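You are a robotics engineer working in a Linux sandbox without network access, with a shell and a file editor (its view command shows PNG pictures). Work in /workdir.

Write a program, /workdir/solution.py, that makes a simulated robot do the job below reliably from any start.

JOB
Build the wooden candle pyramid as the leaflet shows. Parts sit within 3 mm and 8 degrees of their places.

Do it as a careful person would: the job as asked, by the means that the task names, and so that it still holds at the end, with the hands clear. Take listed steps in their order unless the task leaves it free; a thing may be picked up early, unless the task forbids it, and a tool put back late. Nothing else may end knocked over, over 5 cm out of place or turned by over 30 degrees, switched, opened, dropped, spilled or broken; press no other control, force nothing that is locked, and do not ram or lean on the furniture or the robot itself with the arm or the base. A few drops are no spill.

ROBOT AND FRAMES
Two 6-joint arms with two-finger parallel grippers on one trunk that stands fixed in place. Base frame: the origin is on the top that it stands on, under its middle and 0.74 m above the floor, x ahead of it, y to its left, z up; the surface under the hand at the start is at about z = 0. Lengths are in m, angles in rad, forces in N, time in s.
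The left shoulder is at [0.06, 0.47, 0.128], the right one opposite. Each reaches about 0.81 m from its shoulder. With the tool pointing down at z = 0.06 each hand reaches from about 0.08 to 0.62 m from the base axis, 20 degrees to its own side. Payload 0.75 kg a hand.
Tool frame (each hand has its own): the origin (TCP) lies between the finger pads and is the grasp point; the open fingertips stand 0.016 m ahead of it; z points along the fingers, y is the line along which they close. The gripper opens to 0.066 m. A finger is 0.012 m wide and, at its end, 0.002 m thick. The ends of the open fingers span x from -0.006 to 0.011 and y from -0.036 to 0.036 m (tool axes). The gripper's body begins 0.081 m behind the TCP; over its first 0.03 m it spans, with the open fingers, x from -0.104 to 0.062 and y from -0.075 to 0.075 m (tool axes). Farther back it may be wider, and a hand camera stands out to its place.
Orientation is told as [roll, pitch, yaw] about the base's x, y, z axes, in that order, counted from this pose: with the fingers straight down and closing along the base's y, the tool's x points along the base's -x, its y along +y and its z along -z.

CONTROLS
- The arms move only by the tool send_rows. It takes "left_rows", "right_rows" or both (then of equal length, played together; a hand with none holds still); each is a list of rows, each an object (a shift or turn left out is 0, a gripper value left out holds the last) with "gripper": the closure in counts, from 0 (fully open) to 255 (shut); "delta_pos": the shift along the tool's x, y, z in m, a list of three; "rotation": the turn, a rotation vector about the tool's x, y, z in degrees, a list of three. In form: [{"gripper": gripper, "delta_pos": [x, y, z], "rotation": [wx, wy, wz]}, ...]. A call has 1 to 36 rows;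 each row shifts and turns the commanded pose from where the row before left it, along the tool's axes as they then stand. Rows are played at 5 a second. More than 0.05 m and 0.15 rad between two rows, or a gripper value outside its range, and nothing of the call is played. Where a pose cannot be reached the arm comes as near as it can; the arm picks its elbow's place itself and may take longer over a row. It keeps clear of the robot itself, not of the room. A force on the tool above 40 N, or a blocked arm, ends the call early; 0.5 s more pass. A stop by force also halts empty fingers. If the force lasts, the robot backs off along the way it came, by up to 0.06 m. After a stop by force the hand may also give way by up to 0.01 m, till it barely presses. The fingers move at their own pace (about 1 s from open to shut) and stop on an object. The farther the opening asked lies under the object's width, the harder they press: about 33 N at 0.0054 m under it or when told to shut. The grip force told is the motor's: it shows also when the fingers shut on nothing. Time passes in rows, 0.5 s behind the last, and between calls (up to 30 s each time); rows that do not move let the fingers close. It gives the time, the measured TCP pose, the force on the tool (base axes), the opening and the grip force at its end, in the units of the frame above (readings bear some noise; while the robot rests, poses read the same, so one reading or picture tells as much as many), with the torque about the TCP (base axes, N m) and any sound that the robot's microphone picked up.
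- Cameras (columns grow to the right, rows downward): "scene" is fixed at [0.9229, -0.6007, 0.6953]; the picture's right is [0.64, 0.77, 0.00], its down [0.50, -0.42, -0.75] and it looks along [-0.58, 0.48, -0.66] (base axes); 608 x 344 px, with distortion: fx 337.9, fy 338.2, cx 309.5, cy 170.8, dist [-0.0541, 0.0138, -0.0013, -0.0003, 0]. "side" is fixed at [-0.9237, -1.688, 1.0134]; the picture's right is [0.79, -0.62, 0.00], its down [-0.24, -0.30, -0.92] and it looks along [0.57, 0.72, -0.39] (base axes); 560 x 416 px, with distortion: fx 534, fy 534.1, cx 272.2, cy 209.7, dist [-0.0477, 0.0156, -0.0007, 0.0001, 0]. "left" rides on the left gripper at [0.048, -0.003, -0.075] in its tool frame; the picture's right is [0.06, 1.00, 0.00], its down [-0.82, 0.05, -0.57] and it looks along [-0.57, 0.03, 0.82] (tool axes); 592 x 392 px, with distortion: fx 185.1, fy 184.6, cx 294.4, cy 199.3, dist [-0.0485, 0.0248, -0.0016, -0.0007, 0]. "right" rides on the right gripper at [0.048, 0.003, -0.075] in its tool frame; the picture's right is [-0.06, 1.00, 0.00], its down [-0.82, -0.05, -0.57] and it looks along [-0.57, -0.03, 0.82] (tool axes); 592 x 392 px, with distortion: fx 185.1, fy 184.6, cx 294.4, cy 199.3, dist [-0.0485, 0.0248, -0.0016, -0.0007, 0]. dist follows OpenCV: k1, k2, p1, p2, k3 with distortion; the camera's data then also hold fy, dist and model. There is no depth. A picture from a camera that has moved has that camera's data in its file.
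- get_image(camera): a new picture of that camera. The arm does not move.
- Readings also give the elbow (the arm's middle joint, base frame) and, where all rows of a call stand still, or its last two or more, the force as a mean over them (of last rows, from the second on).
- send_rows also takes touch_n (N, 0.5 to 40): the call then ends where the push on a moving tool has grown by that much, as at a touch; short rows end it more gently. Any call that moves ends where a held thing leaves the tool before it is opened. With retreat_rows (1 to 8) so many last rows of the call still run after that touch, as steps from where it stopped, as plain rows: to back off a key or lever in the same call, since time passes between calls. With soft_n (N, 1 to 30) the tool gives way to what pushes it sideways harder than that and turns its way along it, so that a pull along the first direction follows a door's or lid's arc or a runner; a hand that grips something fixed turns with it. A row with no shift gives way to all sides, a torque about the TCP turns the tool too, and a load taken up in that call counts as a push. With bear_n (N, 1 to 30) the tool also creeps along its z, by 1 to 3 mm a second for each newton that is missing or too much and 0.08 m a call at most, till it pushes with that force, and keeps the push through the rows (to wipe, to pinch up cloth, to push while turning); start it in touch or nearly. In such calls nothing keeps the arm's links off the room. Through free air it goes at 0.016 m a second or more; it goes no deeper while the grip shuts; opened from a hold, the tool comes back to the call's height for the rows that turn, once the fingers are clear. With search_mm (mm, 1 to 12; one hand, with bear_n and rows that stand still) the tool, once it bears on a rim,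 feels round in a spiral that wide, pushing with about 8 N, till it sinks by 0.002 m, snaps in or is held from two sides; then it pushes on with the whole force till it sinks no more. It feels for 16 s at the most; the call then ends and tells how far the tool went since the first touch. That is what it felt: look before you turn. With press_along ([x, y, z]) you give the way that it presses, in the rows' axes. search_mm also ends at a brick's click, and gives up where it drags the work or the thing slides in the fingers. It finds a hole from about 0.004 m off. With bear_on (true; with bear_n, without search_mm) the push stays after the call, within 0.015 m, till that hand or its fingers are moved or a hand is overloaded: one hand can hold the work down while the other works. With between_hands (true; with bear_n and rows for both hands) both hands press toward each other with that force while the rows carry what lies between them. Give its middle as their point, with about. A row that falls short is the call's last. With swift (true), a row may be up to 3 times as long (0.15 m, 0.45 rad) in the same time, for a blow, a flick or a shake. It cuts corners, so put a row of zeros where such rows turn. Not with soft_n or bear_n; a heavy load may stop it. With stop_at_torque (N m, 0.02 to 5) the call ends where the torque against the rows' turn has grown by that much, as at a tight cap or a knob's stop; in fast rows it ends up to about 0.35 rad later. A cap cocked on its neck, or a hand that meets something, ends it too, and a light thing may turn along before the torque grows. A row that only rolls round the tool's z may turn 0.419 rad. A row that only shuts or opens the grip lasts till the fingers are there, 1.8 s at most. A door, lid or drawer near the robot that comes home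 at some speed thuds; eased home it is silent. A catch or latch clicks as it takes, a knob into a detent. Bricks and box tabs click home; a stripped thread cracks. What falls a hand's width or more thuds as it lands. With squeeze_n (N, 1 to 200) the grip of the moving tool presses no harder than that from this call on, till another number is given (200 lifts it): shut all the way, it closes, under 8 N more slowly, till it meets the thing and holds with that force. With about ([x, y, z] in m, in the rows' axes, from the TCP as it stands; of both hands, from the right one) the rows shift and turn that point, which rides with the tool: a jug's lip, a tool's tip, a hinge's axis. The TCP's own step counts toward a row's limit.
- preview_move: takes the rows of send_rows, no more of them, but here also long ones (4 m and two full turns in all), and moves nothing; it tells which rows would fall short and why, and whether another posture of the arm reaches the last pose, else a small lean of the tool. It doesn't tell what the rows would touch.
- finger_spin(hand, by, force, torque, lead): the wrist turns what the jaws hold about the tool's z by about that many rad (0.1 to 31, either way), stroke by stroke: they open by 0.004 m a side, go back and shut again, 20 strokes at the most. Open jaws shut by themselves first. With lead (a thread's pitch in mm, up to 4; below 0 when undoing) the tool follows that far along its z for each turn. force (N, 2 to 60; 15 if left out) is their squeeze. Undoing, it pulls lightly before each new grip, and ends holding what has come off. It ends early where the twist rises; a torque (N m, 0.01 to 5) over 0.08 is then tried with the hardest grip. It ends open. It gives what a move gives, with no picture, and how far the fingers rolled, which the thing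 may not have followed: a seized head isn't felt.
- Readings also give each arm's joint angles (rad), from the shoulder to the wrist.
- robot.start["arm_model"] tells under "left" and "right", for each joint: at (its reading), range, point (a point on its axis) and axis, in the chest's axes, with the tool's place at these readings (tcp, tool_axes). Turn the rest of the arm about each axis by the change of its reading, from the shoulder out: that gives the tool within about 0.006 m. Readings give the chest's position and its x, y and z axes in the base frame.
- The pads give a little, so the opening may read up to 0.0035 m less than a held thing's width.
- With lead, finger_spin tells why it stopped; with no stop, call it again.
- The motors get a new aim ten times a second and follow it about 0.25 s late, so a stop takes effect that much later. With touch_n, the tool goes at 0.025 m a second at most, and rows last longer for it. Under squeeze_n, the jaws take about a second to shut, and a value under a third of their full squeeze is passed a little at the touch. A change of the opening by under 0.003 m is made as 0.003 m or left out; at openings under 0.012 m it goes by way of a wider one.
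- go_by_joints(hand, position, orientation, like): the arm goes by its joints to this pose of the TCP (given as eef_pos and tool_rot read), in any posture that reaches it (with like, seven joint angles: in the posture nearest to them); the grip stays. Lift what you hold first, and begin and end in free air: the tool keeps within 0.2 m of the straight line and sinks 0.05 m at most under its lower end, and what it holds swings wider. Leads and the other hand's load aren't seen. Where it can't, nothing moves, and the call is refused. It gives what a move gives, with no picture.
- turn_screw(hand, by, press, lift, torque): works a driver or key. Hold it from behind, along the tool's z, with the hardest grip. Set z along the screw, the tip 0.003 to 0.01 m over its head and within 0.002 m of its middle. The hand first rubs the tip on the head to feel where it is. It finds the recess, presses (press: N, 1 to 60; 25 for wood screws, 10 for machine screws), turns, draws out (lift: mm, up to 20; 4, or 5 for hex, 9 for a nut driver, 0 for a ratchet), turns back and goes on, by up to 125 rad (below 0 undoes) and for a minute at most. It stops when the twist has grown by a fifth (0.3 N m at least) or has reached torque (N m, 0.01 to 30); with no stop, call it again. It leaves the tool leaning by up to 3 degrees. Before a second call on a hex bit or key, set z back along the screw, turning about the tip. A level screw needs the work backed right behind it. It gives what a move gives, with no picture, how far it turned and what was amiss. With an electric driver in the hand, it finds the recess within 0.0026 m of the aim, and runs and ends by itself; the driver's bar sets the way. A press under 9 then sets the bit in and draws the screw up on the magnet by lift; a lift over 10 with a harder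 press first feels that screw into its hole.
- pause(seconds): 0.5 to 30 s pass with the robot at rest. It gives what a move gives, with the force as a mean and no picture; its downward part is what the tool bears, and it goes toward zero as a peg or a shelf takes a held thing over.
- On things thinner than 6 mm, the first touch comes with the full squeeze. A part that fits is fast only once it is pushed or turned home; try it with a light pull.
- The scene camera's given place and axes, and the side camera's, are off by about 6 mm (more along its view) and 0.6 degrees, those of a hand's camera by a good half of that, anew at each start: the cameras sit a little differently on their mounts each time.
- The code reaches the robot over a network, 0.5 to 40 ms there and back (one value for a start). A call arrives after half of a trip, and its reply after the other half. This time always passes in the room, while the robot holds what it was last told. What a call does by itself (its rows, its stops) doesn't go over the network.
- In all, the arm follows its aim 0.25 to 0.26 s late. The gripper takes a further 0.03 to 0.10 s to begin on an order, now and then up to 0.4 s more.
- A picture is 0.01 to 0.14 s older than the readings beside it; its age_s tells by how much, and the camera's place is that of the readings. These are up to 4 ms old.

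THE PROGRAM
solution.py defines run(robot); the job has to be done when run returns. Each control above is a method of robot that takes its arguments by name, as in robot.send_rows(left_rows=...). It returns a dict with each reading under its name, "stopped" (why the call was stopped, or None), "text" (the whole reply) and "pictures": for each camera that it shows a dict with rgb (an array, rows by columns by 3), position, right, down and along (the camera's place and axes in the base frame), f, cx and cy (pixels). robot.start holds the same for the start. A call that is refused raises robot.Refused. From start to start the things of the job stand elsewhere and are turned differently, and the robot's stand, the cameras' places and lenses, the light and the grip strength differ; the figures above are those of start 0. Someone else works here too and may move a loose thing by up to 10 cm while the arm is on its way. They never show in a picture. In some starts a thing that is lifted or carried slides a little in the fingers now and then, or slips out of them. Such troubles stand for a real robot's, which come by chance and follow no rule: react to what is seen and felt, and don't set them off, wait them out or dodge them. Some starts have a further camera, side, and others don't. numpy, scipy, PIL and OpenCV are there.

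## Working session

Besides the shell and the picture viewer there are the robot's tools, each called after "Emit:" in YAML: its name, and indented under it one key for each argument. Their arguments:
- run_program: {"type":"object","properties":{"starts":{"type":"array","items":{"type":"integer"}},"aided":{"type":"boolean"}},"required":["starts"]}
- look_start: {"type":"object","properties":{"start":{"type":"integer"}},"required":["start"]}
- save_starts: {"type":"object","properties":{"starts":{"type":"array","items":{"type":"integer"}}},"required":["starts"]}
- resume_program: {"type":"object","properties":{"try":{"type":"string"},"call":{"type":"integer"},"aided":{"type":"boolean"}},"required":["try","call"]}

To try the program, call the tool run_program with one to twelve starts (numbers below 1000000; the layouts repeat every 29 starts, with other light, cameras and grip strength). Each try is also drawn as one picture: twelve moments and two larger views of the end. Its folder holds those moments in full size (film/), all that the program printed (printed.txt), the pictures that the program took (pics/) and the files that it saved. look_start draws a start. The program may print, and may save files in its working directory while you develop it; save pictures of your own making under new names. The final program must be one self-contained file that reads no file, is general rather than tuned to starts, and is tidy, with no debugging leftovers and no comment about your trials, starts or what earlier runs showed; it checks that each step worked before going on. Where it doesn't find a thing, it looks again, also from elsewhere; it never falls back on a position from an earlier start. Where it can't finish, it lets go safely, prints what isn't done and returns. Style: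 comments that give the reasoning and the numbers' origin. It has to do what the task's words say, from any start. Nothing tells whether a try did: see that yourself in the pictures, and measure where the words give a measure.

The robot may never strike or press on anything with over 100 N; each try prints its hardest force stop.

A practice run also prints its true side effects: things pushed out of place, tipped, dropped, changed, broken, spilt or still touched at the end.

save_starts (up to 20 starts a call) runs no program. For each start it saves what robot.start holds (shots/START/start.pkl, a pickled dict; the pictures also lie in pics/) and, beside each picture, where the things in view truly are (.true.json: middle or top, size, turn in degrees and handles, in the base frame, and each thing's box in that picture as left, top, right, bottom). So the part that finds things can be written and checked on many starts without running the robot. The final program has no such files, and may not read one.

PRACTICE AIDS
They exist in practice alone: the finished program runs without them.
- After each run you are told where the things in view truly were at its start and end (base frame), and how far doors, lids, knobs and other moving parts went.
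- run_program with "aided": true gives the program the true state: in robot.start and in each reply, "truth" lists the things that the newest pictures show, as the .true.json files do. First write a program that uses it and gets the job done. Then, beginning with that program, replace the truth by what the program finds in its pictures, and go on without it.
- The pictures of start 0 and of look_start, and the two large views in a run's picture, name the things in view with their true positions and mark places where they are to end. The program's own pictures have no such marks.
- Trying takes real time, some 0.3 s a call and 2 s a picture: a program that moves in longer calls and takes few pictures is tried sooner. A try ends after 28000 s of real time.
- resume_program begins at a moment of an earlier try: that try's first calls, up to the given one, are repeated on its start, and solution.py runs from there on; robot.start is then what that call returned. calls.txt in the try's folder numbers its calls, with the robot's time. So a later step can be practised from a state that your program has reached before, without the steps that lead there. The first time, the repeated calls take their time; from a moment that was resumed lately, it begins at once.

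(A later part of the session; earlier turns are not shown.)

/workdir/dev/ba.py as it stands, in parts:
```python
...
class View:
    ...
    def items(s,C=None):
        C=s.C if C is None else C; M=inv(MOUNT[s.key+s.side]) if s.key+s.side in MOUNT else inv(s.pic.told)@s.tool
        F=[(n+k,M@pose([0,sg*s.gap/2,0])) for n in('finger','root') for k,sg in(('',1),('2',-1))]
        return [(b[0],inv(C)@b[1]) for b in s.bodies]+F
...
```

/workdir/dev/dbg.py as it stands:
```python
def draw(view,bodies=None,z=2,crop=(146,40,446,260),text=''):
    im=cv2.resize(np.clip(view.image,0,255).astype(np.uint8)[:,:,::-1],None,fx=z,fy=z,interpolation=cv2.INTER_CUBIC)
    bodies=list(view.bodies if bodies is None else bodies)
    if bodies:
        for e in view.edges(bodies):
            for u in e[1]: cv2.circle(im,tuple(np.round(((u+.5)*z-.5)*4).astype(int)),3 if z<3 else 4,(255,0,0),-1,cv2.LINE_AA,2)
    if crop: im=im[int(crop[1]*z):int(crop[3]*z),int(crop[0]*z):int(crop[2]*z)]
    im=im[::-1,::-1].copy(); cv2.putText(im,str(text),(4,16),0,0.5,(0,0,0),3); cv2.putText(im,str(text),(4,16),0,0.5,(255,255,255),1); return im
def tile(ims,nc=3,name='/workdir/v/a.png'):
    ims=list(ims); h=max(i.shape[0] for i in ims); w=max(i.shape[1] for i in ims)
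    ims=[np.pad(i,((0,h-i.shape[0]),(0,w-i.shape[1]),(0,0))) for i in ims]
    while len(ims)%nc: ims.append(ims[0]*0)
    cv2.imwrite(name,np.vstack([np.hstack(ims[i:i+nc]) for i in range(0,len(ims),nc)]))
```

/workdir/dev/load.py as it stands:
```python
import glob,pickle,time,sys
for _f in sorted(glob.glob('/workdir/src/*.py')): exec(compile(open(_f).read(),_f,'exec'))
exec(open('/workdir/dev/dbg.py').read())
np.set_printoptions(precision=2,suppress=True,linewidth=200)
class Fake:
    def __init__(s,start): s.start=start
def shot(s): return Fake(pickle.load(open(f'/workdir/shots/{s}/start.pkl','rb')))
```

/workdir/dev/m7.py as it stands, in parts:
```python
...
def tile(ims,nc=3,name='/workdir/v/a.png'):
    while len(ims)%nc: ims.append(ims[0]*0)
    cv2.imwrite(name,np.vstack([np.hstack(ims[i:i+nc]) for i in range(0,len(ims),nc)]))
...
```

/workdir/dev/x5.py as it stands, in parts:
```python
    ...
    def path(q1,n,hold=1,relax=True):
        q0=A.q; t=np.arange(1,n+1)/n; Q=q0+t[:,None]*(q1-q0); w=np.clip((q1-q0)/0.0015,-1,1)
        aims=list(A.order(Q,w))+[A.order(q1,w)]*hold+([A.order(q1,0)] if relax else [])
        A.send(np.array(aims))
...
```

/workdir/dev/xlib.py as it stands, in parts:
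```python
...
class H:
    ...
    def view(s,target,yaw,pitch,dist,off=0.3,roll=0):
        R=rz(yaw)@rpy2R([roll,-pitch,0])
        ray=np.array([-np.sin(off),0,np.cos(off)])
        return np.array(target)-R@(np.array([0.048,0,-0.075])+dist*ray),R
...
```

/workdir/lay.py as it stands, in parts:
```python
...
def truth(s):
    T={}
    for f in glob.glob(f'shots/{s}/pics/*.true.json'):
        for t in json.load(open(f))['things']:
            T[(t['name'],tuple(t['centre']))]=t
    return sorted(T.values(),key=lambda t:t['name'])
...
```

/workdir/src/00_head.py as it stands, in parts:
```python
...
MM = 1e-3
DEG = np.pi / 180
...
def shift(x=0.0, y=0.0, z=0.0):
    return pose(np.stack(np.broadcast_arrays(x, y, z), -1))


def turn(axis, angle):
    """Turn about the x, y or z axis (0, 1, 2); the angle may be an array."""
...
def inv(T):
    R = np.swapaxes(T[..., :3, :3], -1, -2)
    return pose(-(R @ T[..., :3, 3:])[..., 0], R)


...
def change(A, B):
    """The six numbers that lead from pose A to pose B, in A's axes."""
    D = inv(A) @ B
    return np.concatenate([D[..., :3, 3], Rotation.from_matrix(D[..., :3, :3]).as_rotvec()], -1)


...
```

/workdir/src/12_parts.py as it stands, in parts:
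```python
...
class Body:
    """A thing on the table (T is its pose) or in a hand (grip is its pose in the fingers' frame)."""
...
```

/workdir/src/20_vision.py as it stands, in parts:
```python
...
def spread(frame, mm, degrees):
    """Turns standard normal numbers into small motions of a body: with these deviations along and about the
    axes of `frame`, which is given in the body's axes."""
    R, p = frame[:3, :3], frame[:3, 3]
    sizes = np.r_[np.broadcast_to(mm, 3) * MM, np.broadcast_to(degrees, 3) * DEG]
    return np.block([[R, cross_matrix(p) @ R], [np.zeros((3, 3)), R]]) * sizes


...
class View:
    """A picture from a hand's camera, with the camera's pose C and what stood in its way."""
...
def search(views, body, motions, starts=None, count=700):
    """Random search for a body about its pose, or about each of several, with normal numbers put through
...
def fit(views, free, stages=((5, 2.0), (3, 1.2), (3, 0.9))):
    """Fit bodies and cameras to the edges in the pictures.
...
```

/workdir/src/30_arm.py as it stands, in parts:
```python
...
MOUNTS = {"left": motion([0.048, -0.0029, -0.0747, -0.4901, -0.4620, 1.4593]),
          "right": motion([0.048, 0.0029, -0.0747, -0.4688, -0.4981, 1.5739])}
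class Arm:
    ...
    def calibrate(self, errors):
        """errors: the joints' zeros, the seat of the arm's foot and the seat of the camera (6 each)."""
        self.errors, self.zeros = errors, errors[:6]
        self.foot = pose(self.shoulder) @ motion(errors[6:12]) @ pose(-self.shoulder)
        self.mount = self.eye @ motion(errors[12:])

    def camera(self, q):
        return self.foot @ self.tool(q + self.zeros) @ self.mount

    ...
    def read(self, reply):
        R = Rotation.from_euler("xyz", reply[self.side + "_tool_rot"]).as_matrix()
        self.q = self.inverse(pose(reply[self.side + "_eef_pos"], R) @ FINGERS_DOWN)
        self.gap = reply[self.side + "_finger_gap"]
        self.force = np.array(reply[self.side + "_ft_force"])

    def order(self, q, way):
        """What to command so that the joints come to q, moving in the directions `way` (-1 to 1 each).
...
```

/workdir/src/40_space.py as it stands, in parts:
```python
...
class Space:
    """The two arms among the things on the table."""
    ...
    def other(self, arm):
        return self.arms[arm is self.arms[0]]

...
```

Emit:
run_program:
  starts: [1,2,3,4,5,6,7,12]
  aided: true

```text
start 1: the program ran to its end; ended at 127 s after 74 calls; force stops 0; side effects: none; picture: runs/011_start1/film.png
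truly, at the start (base frame, m): pyramid base middle [0.316, 0.066, 0.016], turned -94.0 degrees; wooden pillar middle [0.395, 0.457, 0.069], turned -86.0 degrees; red candle middle [0.335, 0.452, 0.043], turned -86.0 degrees; wooden pillar middle [0.399, 0.397, 0.069], turned -86.0 degrees; red candle middle [0.34, 0.392, 0.043], turned -86.0 degrees; wooden pillar middle [0.404, 0.337, 0.069], turned -86.0 degrees; red candle middle [0.344, 0.333, 0.043], turned -86.0 degrees; pyramid turntable middle [0.09, 0.294, 0.075], turned 97.0 degrees; little fir tree middle [0.161, 0.146, 0.026], turned 7.0 degrees; little snowman middle [0.25, 0.244, 0.026], turned 76.0 degrees; little bell middle [0.26, 0.547, 0.024], turned -142.0 degrees; three-armed yoke middle [0.251, -0.135, 0.007], turned -90.0 degrees; vane hub middle [0.17, -0.351, 0.024], turned 69.0 degrees; wooden vane middle [0.147, -0.072, 0.011], turned 40.0 degrees; wooden vane middle [-0.014, -0.094, 0.011], turned 163.0 degrees; wooden vane middle [0.293, -0.359, 0.011], turned 102.0 degrees
truly, at the end (base frame, m): pyramid base middle [0.316, 0.066, 0.016], turned -94.0 degrees; wooden pillar middle [0.395, 0.457, 0.069], turned -86.0 degrees; red candle middle [0.335, 0.452, 0.043], turned -86.0 degrees; wooden pillar middle [0.399, 0.397, 0.069], turned -86.0 degrees; red candle middle [0.34, 0.392, 0.043], turned -86.0 degrees; wooden pillar middle [0.404, 0.337, 0.069], turned -86.0 degrees; red candle middle [0.344, 0.333, 0.043], turned -86.0 degrees; pyramid turntable middle [0.09, 0.294, 0.075], turned 97.0 degrees; little fir tree middle [0.161, 0.146, 0.026], turned 7.0 degrees; little snowman middle [0.25, 0.244, 0.026], turned 76.0 degrees; little bell middle [0.26, 0.547, 0.024],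 turned -142.0 degrees; three-armed yoke middle [0.251, -0.135, 0.007], turned -90.0 degrees; vane hub middle [0.17, -0.351, 0.024], turned 69.0 degrees; wooden vane middle [0.147, -0.072, 0.011], turned 40.0 degrees; wooden vane middle [-0.014, -0.094, 0.011], turned 163.0 degrees; wooden vane middle [0.293, -0.359, 0.011], turned 102.0 degrees
True True 168 101 real 104 cpu 2 calls 74

start 2: the program ran to its end; ended at 129 s after 75 calls; force stops 0; side effects: none; picture: runs/011_start2/film.png
truly, at the start (base frame, m): pyramid base middle [0.351, 0.089, 0.016], turned -91.0 degrees; wooden pillar middle [0.426, 0.427, 0.069], turned -86.0 degrees; red candle middle [0.366, 0.423, 0.043], turned -86.0 degrees; wooden pillar middle [0.43, 0.367, 0.069], turned -86.0 degrees; red candle middle [0.371, 0.363, 0.043], turned -86.0 degrees; wooden pillar middle [0.435, 0.308, 0.069], turned -86.0 degrees; red candle middle [0.375, 0.303, 0.043], turned -86.0 degrees; pyramid turntable middle [0.312, 0.545, 0.075], turned 90.0 degrees; little fir tree middle [0.52, 0.51, 0.026], turned 154.0 degrees; little snowman middle [0.278, 0.412, 0.026], turned -22.0 degrees; little bell middle [0.21, 0.355, 0.024], turned 97.0 degrees; three-armed yoke middle [0.296, -0.152, 0.007], turned -91.0 degrees; vane hub middle [0.285, -0.29, 0.024], turned 177.0 degrees; wooden vane middle [0.45, -0.075, 0.026], turned 0.0 degrees; wooden vane middle [0.45, -0.125, 0.026], turned 0.0 degrees; wooden vane middle [0.053, -0.198, 0.011], turned -107.0 degrees
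truly, at the end (base frame, m): pyramid base middle [0.351, 0.089, 0.016], turned -91.0 degrees; wooden pillar middle [0.426, 0.427, 0.069], turned -86.0 degrees; red candle middle [0.366, 0.423, 0.043], turned -86.0 degrees; wooden pillar middle [0.43, 0.367, 0.069], turned -86.0 degrees; red candle middle [0.371, 0.363, 0.043], turned -86.0 degrees; wooden pillar middle [0.435, 0.308, 0.069], turned -86.0 degrees; red candle middle [0.375, 0.303, 0.043], turned -86.0 degrees; pyramid turntable middle [0.312, 0.545, 0.075], turned 90.0 degrees; little fir tree middle [0.52, 0.51, 0.026], turned 154.0 degrees; little snowman middle [0.278, 0.412, 0.026], turned -22.0 degrees; little bell middle [0.21, 0.355, 0.024], turned 97.0 degrees; three-armed yoke middle [0.296, -0.152, 0.007], turned -91.0 degrees; vane hub middle [0.285, -0.29, 0.024], turned 177.0 degrees; wooden vane middle [0.45, -0.075, 0.026], turned 0.0 degrees; wooden vane middle [0.45, -0.125, 0.026], turned 0.0 degrees; wooden vane middle [0.053, -0.198, 0.011], turned -107.0 degrees
True True 166 87 real 109 cpu 2 calls 75

start 3: the program ran to its end; ended at 127 s after 75 calls; force stops 0; side effects: none; picture: runs/011_start3/film.png
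truly, at the start (base frame, m): pyramid base middle [0.367, 0.025, 0.016], turned -92.0 degrees; wooden pillar middle [0.47, 0.38, 0.069], turned -90.0 degrees; red candle middle [0.41, 0.38, 0.043], turned -90.0 degrees; wooden pillar middle [0.47, 0.32, 0.069], turned -90.0 degrees; red candle middle [0.41, 0.32, 0.043], turned -90.0 degrees; wooden pillar middle [0.47, 0.26, 0.069], turned -90.0 degrees; red candle middle [0.41, 0.26, 0.043], turned -90.0 degrees; pyramid turntable middle [0.189, 0.23, 0.075], turned 34.0 degrees; little fir tree middle [0.219, 0.035, 0.026], turned -9.0 degrees; little snowman middle [0.099, 0.331, 0.026], turned 155.0 degrees; little bell middle [0.185, 0.101, 0.024], turned -26.0 degrees; three-armed yoke middle [0.301, -0.185, 0.007], turned -90.0 degrees; vane hub middle [0.474, -0.469, 0.024], turned 16.0 degrees; wooden vane middle [0.086, -0.086, 0.011], turned -131.0 degrees; wooden vane middle [0.121, -0.174, 0.011], turned -171.0 degrees; wooden vane middle [0.539, -0.277, 0.011], turned -56.0 degrees
truly, at the end (base frame, m): pyramid base middle [0.367, 0.025, 0.016], turned -92.0 degrees; wooden pillar middle [0.47, 0.38, 0.069], turned -90.0 degrees; red candle middle [0.41, 0.38, 0.043], turned -90.0 degrees; wooden pillar middle [0.47, 0.32, 0.069], turned -90.0 degrees; red candle middle [0.41, 0.32, 0.043], turned -90.0 degrees; wooden pillar middle [0.47, 0.26, 0.069], turned -90.0 degrees; red candle middle [0.41, 0.26, 0.043], turned -90.0 degrees; pyramid turntable middle [0.189, 0.23, 0.075], turned 34.0 degrees; little fir tree middle [0.219, 0.035, 0.026], turned -9.0 degrees; little snowman middle [0.099, 0.331, 0.026], turned 155.0 degrees; little bell middle [0.185, 0.101, 0.024], turned -26.0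 degrees; three-armed yoke middle [0.301, -0.185, 0.007], turned -90.0 degrees; vane hub middle [0.474, -0.469, 0.024], turned 16.0 degrees; wooden vane middle [0.086, -0.086, 0.011], turned -131.0 degrees; wooden vane middle [0.121, -0.174, 0.011], turned -171.0 degrees; wooden vane middle [0.539, -0.277, 0.011], turned -56.0 degrees
True True 125 113 real 102 cpu 2 calls 75

start 4: the program ran to its end; ended at 126 s after 74 calls; force stops 0; side effects: none; picture: runs/011_start4/film.png
truly, at the start (base frame, m): pyramid base middle [0.19, 0.027, 0.016], turned -101.0 degrees; wooden pillar middle [0.407, 0.387, 0.069], turned -78.0 degrees; red candle middle [0.349, 0.375, 0.043], turned -78.0 degrees; wooden pillar middle [0.42, 0.329, 0.069], turned -78.0 degrees; red candle middle [0.362, 0.316, 0.043], turned -78.0 degrees; wooden pillar middle [0.433, 0.27, 0.069], turned -78.0 degrees; red candle middle [0.374, 0.257, 0.043], turned -78.0 degrees; pyramid turntable middle [0.17, 0.251, 0.075], turned 61.0 degrees; little fir tree middle [0.191, 0.382, 0.026], turned -87.0 degrees; little snowman middle [0.193, 0.438, 0.026], turned -78.0 degrees; little bell middle [0.402, 0.013, 0.024], turned -41.0 degrees; three-armed yoke middle [0.188, -0.203, 0.007], turned 91.0 degrees; vane hub middle [0.52, -0.46, 0.024], turned 116.0 degrees; wooden vane middle [0.413, -0.077, 0.011], turned 2.0 degrees; wooden vane middle [0.279, -0.362, 0.011], turned -20.0 degrees; wooden vane middle [0.346, -0.253, 0.02], turned -2.0 degrees
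truly, at the end (base frame, m): pyramid base middle [0.19, 0.027, 0.016], turned -101.0 degrees; wooden pillar middle [0.407, 0.387, 0.069], turned -78.0 degrees; red candle middle [0.349, 0.375, 0.043], turned -78.0 degrees; wooden pillar middle [0.42, 0.329, 0.069], turned -78.0 degrees; red candle middle [0.362, 0.316, 0.043], turned -78.0 degrees; wooden pillar middle [0.433, 0.27, 0.069], turned -78.0 degrees; red candle middle [0.374, 0.257, 0.043], turned -78.0 degrees; pyramid turntable middle [0.17, 0.251, 0.075], turned 61.0 degrees; little fir tree middle [0.191, 0.382, 0.026], turned -87.0 degrees; little snowman middle [0.193, 0.438, 0.026], turned -78.0 degrees; little bell middle [0.402, 0.013, 0.024], turned -41.0 degrees; three-armed yoke middle [0.188, -0.203, 0.007], turned 91.0 degrees; vane hub middle [0.52, -0.46, 0.024], turned 116.0 degrees; wooden vane middle [0.413, -0.077, 0.011], turned 2.0 degrees; wooden vane middle [0.279, -0.362, 0.011], turned -20.0 degrees; wooden vane middle [0.346, -0.253, 0.02], turned -2.0 degrees
True True 162 141 real 108 cpu 2 calls 74

start 5: the program ran to its end; ended at 124 s after 74 calls; force stops 0; side effects: none; picture: runs/011_start5/film.png
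truly, at the start (base frame, m): pyramid base middle [0.348, -0.065, 0.016], turned -90.0 degrees; wooden pillar middle [0.457, 0.273, 0.069], turned -97.0 degrees; red candle middle [0.397, 0.28, 0.043], turned -97.0 degrees; wooden pillar middle [0.45, 0.214, 0.069], turned -97.0 degrees; red candle middle [0.39, 0.221, 0.043], turned -97.0 degrees; wooden pillar middle [0.443, 0.154, 0.069], turned -97.0 degrees; red candle middle [0.384, 0.161, 0.043], turned -97.0 degrees; pyramid turntable middle [0.148, 0.072, 0.075], turned 42.0 degrees; little fir tree middle [0.254, 0.178, 0.026], turned 96.0 degrees; little snowman middle [0.343, 0.384, 0.026], turned 174.0 degrees; little bell middle [0.169, 0.301, 0.024], turned -70.0 degrees; three-armed yoke middle [0.218, -0.281, 0.007], turned 77.0 degrees; vane hub middle [0.232, -0.431, 0.024], turned 62.0 degrees; wooden vane middle [0.452, -0.214, 0.026], turned -1.0 degrees; wooden vane middle [0.451, -0.264, 0.026], turned -1.0 degrees; wooden vane middle [0.458, -0.388, 0.011], turned -108.0 degrees
truly, at the end (base frame, m): pyramid base middle [0.348, -0.065, 0.016], turned -90.0 degrees; wooden pillar middle [0.457, 0.273, 0.069], turned -97.0 degrees; red candle middle [0.397, 0.28, 0.043], turned -97.0 degrees; wooden pillar middle [0.45, 0.214, 0.069], turned -97.0 degrees; red candle middle [0.39, 0.221, 0.043], turned -97.0 degrees; wooden pillar middle [0.443, 0.154, 0.069], turned -97.0 degrees; red candle middle [0.384, 0.161, 0.043], turned -97.0 degrees; pyramid turntable middle [0.148, 0.072, 0.075], turned 42.0 degrees; little fir tree middle [0.254, 0.178, 0.026], turned 96.0 degrees; little snowman middle [0.343, 0.384, 0.026], turned 174.0 degrees; little bell middle [0.169, 0.301, 0.024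], turned -70.0 degrees; three-armed yoke middle [0.218, -0.281, 0.007], turned 77.0 degrees; vane hub middle [0.232, -0.431, 0.024], turned 62.0 degrees; wooden vane middle [0.452, -0.214, 0.026], turned -1.0 degrees; wooden vane middle [0.451, -0.264, 0.026], turned -1.0 degrees; wooden vane middle [0.458, -0.388, 0.011], turned -108.0 degrees
True True 75 152 real 109 cpu 1 calls 74

start 6: the program ran to its end; ended at 132 s after 74 calls; force stops 0; side effects: none; picture: runs/011_start6/film.png
truly, at the start (base frame, m): pyramid base middle [0.211, 0.02, 0.016], turned -89.0 degrees; wooden pillar middle [0.35, 0.366, 0.069], turned -90.0 degrees; red candle middle [0.29, 0.365, 0.043], turned -90.0 degrees; wooden pillar middle [0.35, 0.306, 0.069], turned -90.0 degrees; red candle middle [0.29, 0.305, 0.043], turned -90.0 degrees; wooden pillar middle [0.351, 0.246, 0.069], turned -90.0 degrees; red candle middle [0.291, 0.245, 0.043], turned -90.0 degrees; pyramid turntable middle [0.173, 0.339, 0.075], turned 161.0 degrees; little fir tree middle [0.479, 0.352, 0.026], turned 30.0 degrees; little snowman middle [0.045, 0.313, 0.026], turned 119.0 degrees; little bell middle [0.456, 0.483, 0.024], turned 126.0 degrees; three-armed yoke middle [0.202, -0.23, 0.007], turned -92.0 degrees; vane hub middle [0.042, -0.298, 0.024], turned 170.0 degrees; wooden vane middle [0.347, -0.123, 0.026], turned 1.0 degrees; wooden vane middle [0.334, -0.248, 0.027], turned 126.0 degrees; wooden vane middle [0.453, -0.211, 0.011], turned 65.0 degrees
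truly, at the end (base frame, m): pyramid base middle [0.211, 0.02, 0.016], turned -89.0 degrees; wooden pillar middle [0.35, 0.366, 0.069], turned -90.0 degrees; red candle middle [0.29, 0.365, 0.043], turned -90.0 degrees; wooden pillar middle [0.35, 0.306, 0.069], turned -90.0 degrees; red candle middle [0.29, 0.305, 0.043], turned -90.0 degrees; wooden pillar middle [0.351, 0.246, 0.069], turned -90.0 degrees; red candle middle [0.291, 0.245, 0.043], turned -90.0 degrees; pyramid turntable middle [0.173, 0.339, 0.075], turned 161.0 degrees; little fir tree middle [0.479, 0.352, 0.026], turned 30.0 degrees; little snowman middle [0.045, 0.313, 0.026], turned 119.0 degrees; little bell middle [0.456, 0.483, 0.024], turned 126.0 degrees; three-armed yoke middle [0.202, -0.23, 0.007], turned -92.0 degrees; vane hub middle [0.042, -0.298, 0.024], turned 170.0 degrees; wooden vane middle [0.347, -0.123, 0.026], turned 1.0 degrees; wooden vane middle [0.334, -0.248, 0.027], turned 126.0 degrees; wooden vane middle [0.453, -0.211, 0.011], turned 65.0 degrees
True True 164 143 real 106 cpu 2 calls 74

start 7: the program ran to its end; ended at 127 s after 74 calls; force stops 0; side effects: none; picture: runs/011_start7/film.png
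truly, at the start (base frame, m): pyramid base middle [0.257, 0.036, 0.016], turned -88.0 degrees; wooden pillar middle [0.345, 0.39, 0.069], turned -83.0 degrees; red candle middle [0.286, 0.383, 0.043], turned -83.0 degrees; wooden pillar middle [0.352, 0.33, 0.069], turned -83.0 degrees; red candle middle [0.293, 0.323, 0.043], turned -83.0 degrees; wooden pillar middle [0.359, 0.271, 0.069], turned -83.0 degrees; red candle middle [0.3, 0.264, 0.043], turned -83.0 degrees; pyramid turntable middle [0.176, 0.347, 0.075], turned 112.0 degrees; little fir tree middle [0.457, 0.421, 0.026], turned 72.0 degrees; little snowman middle [0.393, 0.168, 0.026], turned 17.0 degrees; little bell middle [0.2, 0.439, 0.024], turned -169.0 degrees; three-armed yoke middle [0.163, -0.185, 0.007], turned -61.0 degrees; vane hub middle [0.198, -0.37, 0.024], turned 36.0 degrees; wooden vane middle [0.35, -0.125, 0.026], turned 0.0 degrees; wooden vane middle [-0.031, -0.33, 0.011], turned -69.0 degrees; wooden vane middle [0.53, -0.245, 0.011], turned 43.0 degrees
truly, at the end (base frame, m): pyramid base middle [0.257, 0.036, 0.016], turned -88.0 degrees; wooden pillar middle [0.345, 0.39, 0.069], turned -83.0 degrees; red candle middle [0.286, 0.383, 0.043], turned -83.0 degrees; wooden pillar middle [0.352, 0.33, 0.069], turned -83.0 degrees; red candle middle [0.293, 0.323, 0.043], turned -83.0 degrees; wooden pillar middle [0.359, 0.271, 0.069], turned -83.0 degrees; red candle middle [0.3, 0.264, 0.043], turned -83.0 degrees; pyramid turntable middle [0.176, 0.347, 0.075], turned 112.0 degrees; little fir tree middle [0.457, 0.421, 0.026], turned 72.0 degrees; little snowman middle [0.393, 0.168, 0.026], turned 17.0 degrees; little bell middle [0.2, 0.439, 0.024], turned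 -169.0 degrees; three-armed yoke middle [0.163, -0.185, 0.007], turned -61.0 degrees; vane hub middle [0.198, -0.37, 0.024], turned 36.0 degrees; wooden vane middle [0.35, -0.125, 0.026], turned 0.0 degrees; wooden vane middle [-0.031, -0.33, 0.011], turned -69.0 degrees; wooden vane middle [0.53, -0.245, 0.011], turned 43.0 degrees
True True 167 135 real 113 cpu 2 calls 74

start 12: the program ran to its end; ended at 131 s after 74 calls; force stops 0; side effects: none; picture: runs/011_start12/film.png
truly, at the start (base frame, m): pyramid base middle [0.345, -0.079, 0.016], turned -95.0 degrees; wooden pillar middle [0.468, 0.294, 0.069], turned -91.0 degrees; red candle middle [0.408, 0.294, 0.043], turned -91.0 degrees; wooden pillar middle [0.467, 0.234, 0.069], turned -91.0 degrees; red candle middle [0.407, 0.234, 0.043], turned -91.0 degrees; wooden pillar middle [0.467, 0.174, 0.069], turned -91.0 degrees; red candle middle [0.407, 0.174, 0.043], turned -91.0 degrees; pyramid turntable middle [0.313, 0.11, 0.075], turned -80.0 degrees; little fir tree middle [0.284, 0.239, 0.026], turned -24.0 degrees; little snowman middle [0.548, 0.292, 0.026], turned 122.0 degrees; little bell middle [0.219, 0.16, 0.024], turned 130.0 degrees; three-armed yoke middle [0.3, -0.285, 0.007], turned -90.0 degrees; vane hub middle [0.127, -0.087, 0.024], turned 15.0 degrees; wooden vane middle [0.43, -0.288, 0.027], turned -124.0 degrees; wooden vane middle [0.331, -0.439, 0.011], turned -13.0 degrees; wooden vane middle [0.542, -0.474, 0.011], turned -75.0 degrees
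truly, at the end (base frame, m): pyramid base middle [0.345, -0.079, 0.016], turned -95.0 degrees; wooden pillar middle [0.468, 0.294, 0.069], turned -91.0 degrees; red candle middle [0.408, 0.294, 0.043], turned -91.0 degrees; wooden pillar middle [0.467, 0.234, 0.069], turned -91.0 degrees; red candle middle [0.407, 0.234, 0.043], turned -91.0 degrees; wooden pillar middle [0.467, 0.174, 0.069], turned -91.0 degrees; red candle middle [0.407, 0.174, 0.043], turned -91.0 degrees; pyramid turntable middle [0.313, 0.11, 0.075], turned -80.0 degrees; little fir tree middle [0.284, 0.239, 0.026], turned -24.0 degrees; little snowman middle [0.548, 0.292, 0.026], turned 122.0 degrees; little bell middle [0.219, 0.16, 0.024], turned 130.0 degrees; three-armed yoke middle [0.3, -0.285, 0.007], turned -90.0 degrees; vane hub middle [0.127, -0.087, 0.024], turned 15.0 degrees; wooden vane middle [0.43, -0.288, 0.027], turned -124.0 degrees; wooden vane middle [0.331, -0.439, 0.011], turned -13.0 degrees; wooden vane middle [0.542, -0.474, 0.011], turned -75.0 degrees
True True 67 159 real 107 cpu 2 calls 74
```

```bash
ls /workdir/runs | tail -9
```

```text
010_start0
011_start1
011_start12
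011_start2
011_start3
011_start4
011_start5
011_start6
011_start7
```

```bash
cd /workdir && cat > src/45_calibrate.py <<'E'
# ---------------------------------------------------------------------------- calibration

def find_fingers(view):
    """Place a camera on its hand from the open fingers in its picture."""
    arm, tips = view.arm, Body("tips", None)
    tips.holder, tips.grip = arm, np.eye(4)
    view.near_screens = []
    loose = spread(arm.eye, 4, 0.4)  # the task's error of a hand's camera
    search([view], tips, loose)
    fit([view], {tips: (np.eye(4), loose)})
    arm.eye = inv(tips.grip) @ arm.eye
    arm.calibrate(arm.errors)


class Calibration:
    """Learns both arms' errors from pictures of the base, whose place on the table is learnt with them."""

    # Deviations of an arm's errors, set to give the 2 to 6 degrees and some millimetres that the task tells.
    ARM = np.r_[[0.03] * 6, [0.005] * 3, [0.005] * 3, [0.002] * 3, [0.002] * 3]

    def __init__(self, arms, base):
        self.arms, self.base, self.origin = arms, base, base.T
        self.sizes = np.r_[self.ARM, self.ARM, 0.05, 0.05, 0.5]
        self.x, self.cover = np.zeros(len(self.sizes)), np.eye(len(self.sizes))
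        self.sights = []

    def adopt(self, x):
        errors = x * self.sizes
        for k, arm in enumerate(self.arms):
            arm.calibrate(errors[18 * k:18 * k + 18])
        self.base.T = self.origin @ shift(*errors[36:38]) @ turn(2, errors[38])

    def slopes(self, measure):
        """A measure's value and its slopes by each unknown."""
        values = []
        for nudge in np.vstack([1e-4 * np.eye(len(self.x)), 0 * self.x]):
            self.adopt(self.x + nudge)
            values.append(measure())
        return values[-1], (np.array(values[:-1]) - values[-1]).T / 1e-4

    def misses(self):
        blocks = []
        for arm in self.arms:
            mine = [s for s in self.sights if s[0].arm is arm]
            if mine:
                views, seen, root = zip(*mine)
                miss = change(self.base.T @ np.array(seen), arm.camera(np.array([v.q for v in views])))
                blocks.append(np.einsum("kij,kj->ki", np.array(root), miss))
        return np.vstack(blocks).ravel()

    def solve(self):
        for _ in range(3):
            miss, J = self.slopes(self.misses)
            trust = np.repeat(1 / (1 + (miss.reshape(-1, 6) ** 2).mean(1) / 4), 6)  # a false fit must not drag the rest
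            self.cover = np.linalg.inv(J.T @ (J * trust[:, None]) + np.eye(len(self.x)))
            self.x = self.x - self.cover @ (J.T @ (trust * miss) + self.x)
        self.adopt(self.x)

    def add(self, view):
        """Find the base in this view, within what is still unknown, and learn from it."""
        arm, probe = view.arm, Body("base", self.base.T)
        view.C = arm.camera(view.q)
        _, J = self.slopes(lambda: change(probe.T, view.C @ inv(arm.camera(view.q)) @ self.base.T))
        doubt = np.linalg.cholesky(J @ self.cover @ J.T + np.diag([1e-6] * 3 + [3e-5] * 3))
        turned = np.linalg.norm(doubt[5]) > 0.2
        search([view], probe, doubt * ([[1]] * 5 + [[0.3 if turned else 1]]),
               [probe.T @ turn(2, k * 15 * DEG) for k in (range(-4, 4) if turned else (0, 0))])
        view.C = view.expected = self.base.T @ inv(probe.T) @ view.C
        usual, view.spread = view.spread, spread(shift(z=0.25), 10, 4)
        share, count = fit([view], {self.base: spread(np.eye(4), 0.001, 0.001)})[self.base]
        view.spread = usual
        if share < 0.35 or count < 80:
            return False
        # Edge errors run alike along an outline, and the arm's model itself is good to 0.3 mm and 1.5 mrad.
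        doubt = np.linalg.inv(view.firmness / 3 + np.eye(6)) + np.diag([0.3 * MM] * 3 + [0.0012] * 3) ** 2
        self.sights.append((view, inv(self.base.T) @ view.C, np.linalg.cholesky(np.linalg.inv(doubt)).T))
        self.solve()
        return True
E
cat > dev/logs.py <<'E'
exec(open('/workdir/dev/load.py').read())
sys.path.insert(0,'/workdir')
def Zp(x,y,z,deg): return shift(x,y,z)@turn(2,deg*DEG)
def truth_bodies(T):
    B=[]; pil=[t for t in T if 'pillar' in t['name']]; can=[t for t in T if 'candle' in t['name']]
    for t in T:
        n=t['name'].split()[-1]; x,y,z=t['centre']; a=t['yaw']
        if n=='base': B.append(Body(n,Zp(x,y,0,a+90)))
        elif n=='turntable': B.append(Body(n,Zp(x,y,0,a-90)))
        elif n=='yoke': B.append(Body(n,Zp(x,y,0,a+90)@shift(-0.0157)))
        elif n=='hub': B.append(Body(n,Zp(x,y,0,a)))
        elif n in('pillar','candle'): B.append(Body(n,Zp(x,y,0.008,0)))
        elif n!='vane': B.append(Body(n,Zp(x,y,0,0)))
    if len(pil+can)==6:
        c=np.mean([t['centre'] for t in pil+can],0); B.append(Body('rack',Zp(c[0],c[1],0,pil[0]['yaw']+90)))
    return B
def load_run(run):
    L=pickle.load(open(f'/workdir/runs/{run}/log.pkl','rb')); S=Space(Fake(L['start'])); V=[]
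    for arm in S.arms: find_fingers(View(arm,L['start']['pictures'][arm.side],[],S.other(arm)))
    for e in L['log']:
        if e['name']=='get_image':
            (c,p),=e['rep']['pictures'].items(); p=dict(p,rgb=cv2.imread(f"/workdir/runs/{run}/pics/{e['n']:03d}_{c}.png")[:,:,::-1])
            arm=S.arms[c=='right']; v=View(arm,p,S.bodies,S.other(arm)); v.tag=L.get('tags',{}).get(e['n']); v.n=e['n']; V.append(v)
        else:
            for arm in S.arms: arm.read(e['rep'])
    return S,V,L
def get_truth(s):
    import lay,os; d=os.getcwd(); os.chdir('/workdir'); T=lay.truth(s); os.chdir(d); return T
E
cat > /tmp/c1.py <<'E'
exec(open('/workdir/dev/logs.py').read())
for s in (1,2,3,4,5,6,7,12):
    S,V,L=load_run(f'011_start{s}'); B=truth_bodies(get_truth(s)); base=[b for b in B if b.kind=='base'][0]; T0=base.T
    base.T=T0@shift(0.015,-0.02)@turn(2,0.5); t0=time.time()
    cal=Calibration(S.arms,base); ok=[]
    for v in [v for v in V if v.tag=='cal']+[v for v in V if v.tag!='cal']: ok.append(int(cal.add(v)))
    m=cal.misses().reshape(-1,6); print(s,''.join(map(str,ok)),'t %.1f'%(time.time()-t0),'chi',np.sqrt((m**2).mean(1)).round(1).max(),np.sqrt((m**2).mean()).round(2),'base err',change(T0,base.T)*1e3)
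    for a in S.arms: print('   ',(a.errors*1e3).round(0), (change(MOUNTS[a.side],a.eye)*1e3).round(0))
    pickle.dump(([a.errors for a in S.arms],[a.eye for a in S.arms],base.T,T0),open(f'/workdir/dev/cal{s}.pkl','wb'))
    if s==1:
        for v in V: v.C=v.arm.camera(v.q)
        D=base.T@inv(T0)
        for b in B:
            if b is not base: b.T=D@b.T
        tile([draw(v,B,1,None,v.n) for v in V[:8:2]+V[8:12:2]+V[17:25:2]+V[26:30:2]],3)
E
python3 /tmp/c1.py
```

```text
[ WARN:0@0.531] global loadsave.cpp:275 findDecoder imread_('/workdir/runs/011_start1/pics/006_left.png'): can't open/read file: check file path/integrity
Traceback (most recent call last):
  File "/tmp/c1.py", line 3, in <module>
    S,V,L=load_run(f'011_start{s}'); B=truth_bodies(get_truth(s)); base=[b for b in B if b.kind=='base'][0]; T0=base.T
          ~~~~~~~~^^^^^^^^^^^^^^^^^
  File "<string>", line 22, in load_run
TypeError: 'NoneType' object is not subscriptable
```

View /workdir/v/a.png

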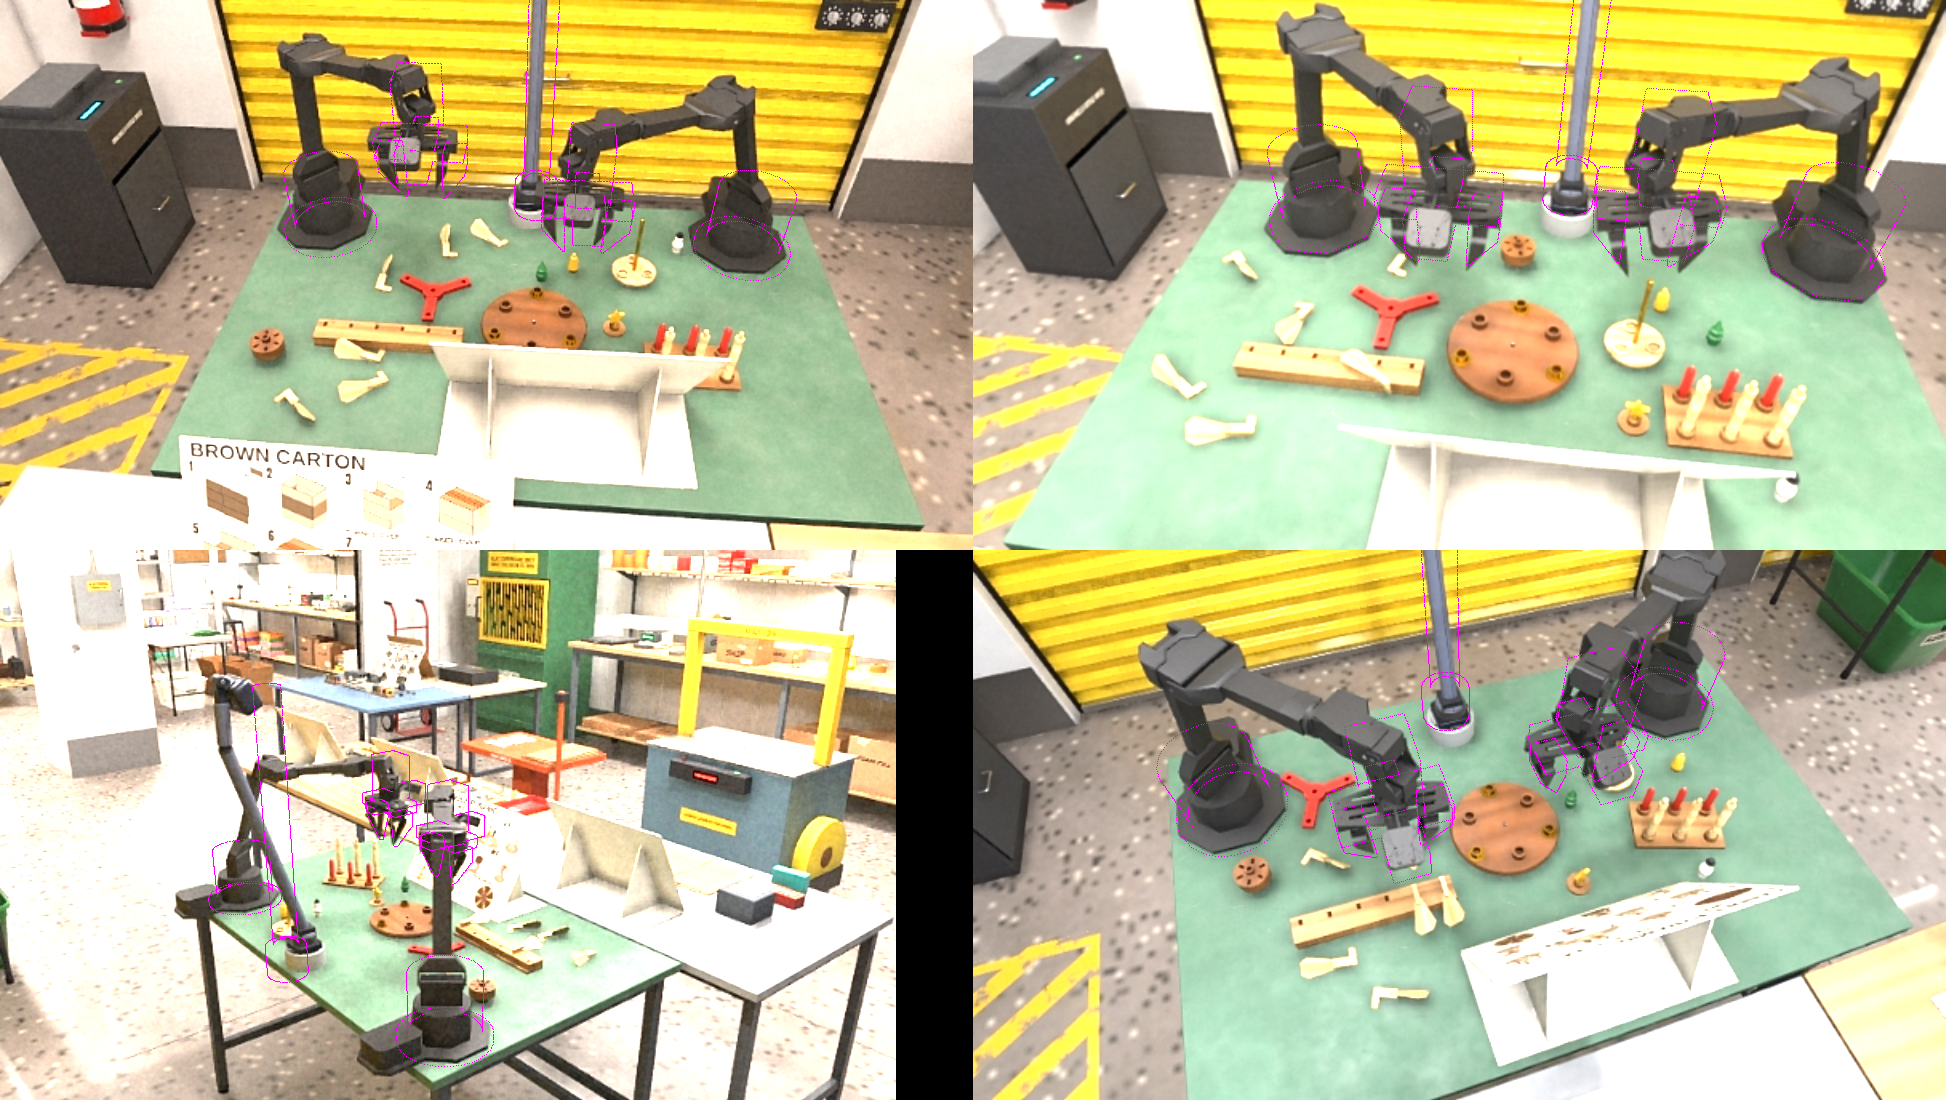

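```bash
cd /workdir && ls runs/011_start1/pics | grep png | tr '\n' ' '; head -8 runs/011_start1/calls.txt | cut -c1-150; python3 -c "
import pickle
L=pickle.load(open('runs/011_start1/log.pkl','rb')); print([e['n'] for e in L['log'] if e['name']=='get_image'])"
```

```text
000_left.png 000_right.png 000_scene.png 000_side.png 007_left.png 010_left.png 012_left.png 015_left.png 017_left.png 020_left.png 022_left.png 025_left.png 027_left.png 030_left.png 032_left.png 035_left.png 038_left.png 040_left.png 043_left.png 045_left.png 048_left.png 052_right.png 054_right.png 057_right.png 059_right.png 062_right.png 064_right.png 067_right.png 069_right.png 072_right.png 074_right.png 077_right.png 079_right.png 081_right.png 084_right.png 086_right.png 089_right.png 091_right.png 1 0.8 s go_by_joints
2 1.5 s go_by_joints
3 4.2 s send_rows
4 7.6 s send_rows
5 11.3 s send_rows
6 11.4 s get_image
7 14.1 s send_rows
8 14.1 s get_image
[6, 8, 10, 12, 14, 16, 18, 20, 22, 24, 26, 28, 30, 32, 34, 36, 38, 41, 43, 45, 47, 49, 51, 53, 55, 57, 59, 61, 63, 65, 67, 69, 71, 73]
```

```bash
cd /workdir && python3 - <<'E'
s=open('dev/logs.py').read()
s=s.replace('''    for e in L['log']:''','''    files=iter(sorted((f for f in glob.glob(f'/workdir/runs/{run}/pics/*.png') if '/000_' not in f),key=lambda f:int(f.split('/')[-1].split('_')[0])))
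    for e in L['log']:''').replace('''f"/workdir/runs/{run}/pics/{e['n']:03d}_{c}.png"''','next(files)')
open('dev/logs.py','w').write(s)
E
python3 /tmp/c1.py
```

```text
1 1111111111111111111000001100000011 t 2.5 chi 0.5 0.29 base err [-2.65 -2.14  0.    0.    0.    2.45]
    [ 18.  -8.  -3. -62.  24.  26.   1.   1.   0.  -3.   5.   1.   0.  -0.  -0.   1.  -1.  -1.] [-0. -1. -1. -4.  2.  5.]
    [  8.   1.  -0. -19.   3.  16.  -1.  -2.   0.  -3.  -0.   0.   0.   0.  -1.   1.  -1.  -1.] [ 2.  2.  1. -2.  1.  1.]
2 1111111111111111111000001100000011 t 2.4 chi 0.6 0.34 base err [-2.94 -2.03  0.    0.    0.    6.32]
    [ 13.  -5.   0. -44.  16. -33.   0.   1.  -0.  -2.   3.   0.   0.   1.  -0.  -0.  -1.  -1.] [-2. -1. -6. -6.  2.  2.]
    [ -1.   5.  -4.  -4.  22. -57.  -0.  -1.   1.  -2.  -0.  -0.   0.   1.  -1.  -0.   0.   0.] [ 2.  1.  1. -1. -1. -3.]
3 1111111111111111111000001100000011 t 2.4 chi 4.2 0.94 base err [  0.24  -3.11   0.     0.     0.   -14.38]
    [-17.  -1.   2.  23. -30.  39.  -1.  -1.  -0.   1.   1.  -0.   1.   1.  -1.   0.  -0.  -0.] [ 0. -0. -1. -5.  3.  3.]
    [-14.  -4.  -1.  10.  25. -51.   1.   0.   1.   0.   7.  -0.   1.  -0.   0.   1.   2.   1.] [ 0.  0.  8. -4. -2. -2.]
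4 1111111111111111110110000101100001 t 2.4 chi 1.0 0.37 base err [2.55 2.24 0.   0.   0.   6.1 ]
    [-6. -5. -3. 28. -6. 12. -1.  0. -1.  2.  4. -0.  0.  1. -1. -1.  1.  1.] [ -2.  -1.   5. -10.   1.   7.]
    [-16.  -0.  -1.  56. -14.  22.   1.  -0.   2.   2.   3.  -0.   1.   1.  -2.  -0.   2.   1.] [ 4.  1.  5. -5. -4.  8.]
5 1111111111111111110000001110000011 t 2.4 chi 0.5 0.28 base err [ 1.77  0.63  0.    0.    0.   -1.73]
    [  8.   2.   1. -12.   2.  -6.   0.  -0.   1.  -1.   1.   0.  -0.   0.  -1.   1.  -1.  -1.] [ 3. -4. -2. -2. -0. -6.]
    [  5.   1.   3.  -5. -25. -25.  -0.  -0.   1.  -1.   1.   0.   0.   0.  -1.   1.   2.   1.] [-2.  0.  5. -2. -5.  3.]
6 1111111111111111110110000101000001 t 2.5 chi 0.7 0.4 base err [-2.4  -2.52  0.    0.    0.   -2.17]
    [ -7.   1.   2.  -3. -10.  18.   0.  -1.   0.  -4.   3.  -0.  -1.   1.  -1.   0.  -3.  -2.] [-0.  1.  4. -6.  6.  0.]
    [  7.   3.  -2. -48.  34.  36.   0.   1.   2.  -2.   2.   0.  -0.   1.  -1.   0.  -0.  -0.] [-2. -1. -6. -2.  1.  5.]
7 1111111111111111111110001101000011 t 2.6 chi 0.7 0.33 base err [ 4.53 -3.75  0.    0.    0.   -8.05]
    [  3.  -1.  -4. -35. -31.  -0.   0.   1.  -1.   2.  -1.   0.   0.   0.  -0.   2.  -1.  -1.] [ 0. -0.  6. -9.  3.  1.]
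    [  4.   4.  -5. -33.   1.  22.  -0.  -1.   1.  -0.   3.   0.   1.   0.  -1.   1.   1.   1.] [ 0.  2.  3. -1. -7.  4.]
12 1111111111111111110000000110000011 t 2.4 chi 2.4 0.94 base err [-5.43  3.64  0.    0.    0.   12.72]
    [-22.  19. -27. 116.  84. -85.  -0.  -3.  -4.   3.   1.  -1.   0.   0.  -2.   2.  -1.  -1.] [ 5.  2.  9. -7. -2.  0.]
    [ 13.  -1.   7. -14.   2.  -7.   0.   3.   1.  -2.  -1.   0.   0.   1.  -1.   0.   0.  -0.] [-1.  2.  0. -3. -2.  3.]
```

```bash
cd /workdir && cat > /tmp/c2.py <<'E'
exec(open('/workdir/dev/logs.py').read())
ims=[]
for s in (3,12):
    S,V,L=load_run(f'011_start{s}'); B=truth_bodies(get_truth(s)); base=[b for b in B if b.kind=='base'][0]; T0=base.T
    base.T=T0@shift(0.015,-0.02)@turn(2,0.5); t0=time.time()
    cal=Calibration(S.arms,base); ok=[]
    for v in [v for v in V if v.tag=='cal']+[v for v in V if v.tag!='cal']: ok.append(int(cal.add(v)))
    m=np.sqrt((cal.misses().reshape(-1,6)**2).mean(1)); order=[x for a in S.arms for x in cal.sights if x[0].arm is a]
    print([(x[0].n,round(float(c),1)) for x,c in zip(order,m)])
    for k in np.argsort(-m)[:3]:
        v=order[k][0]; v.C=base.T@order[k][1]; ims.append(draw(v,[base],1.5,(100,0,500,300),(s,v.n)))
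tile(ims)
E
python3 /tmp/c2.py
```

```text
[(22, 0.2), (24, 0.2), (26, 0.3), (28, 0.3), (30, 0.3), (32, 0.4), (34, 0.4), (36, 0.4), (38, 0.2), (6, 0.2), (18, 0.3), (20, 0.3), (57, 0.4), (59, 0.4), (61, 0.3), (63, 0.4), (65, 0.4), (67, 0.3), (69, 0.4), (71, 0.5), (74, 0.4), (53, 0.3), (55, 0.6)]
[(22, 0.6), (24, 0.7), (26, 2.4), (28, 1.5), (30, 1.0), (32, 1.8), (34, 0.3), (36, 1.2), (38, 1.6), (20, 0.7), (57, 0.3), (59, 0.2), (61, 0.2), (63, 0.3), (65, 0.4), (67, 0.4), (69, 0.4), (71, 0.1), (73, 0.3), (41, 0.3), (53, 0.3), (55, 0.3)]
```

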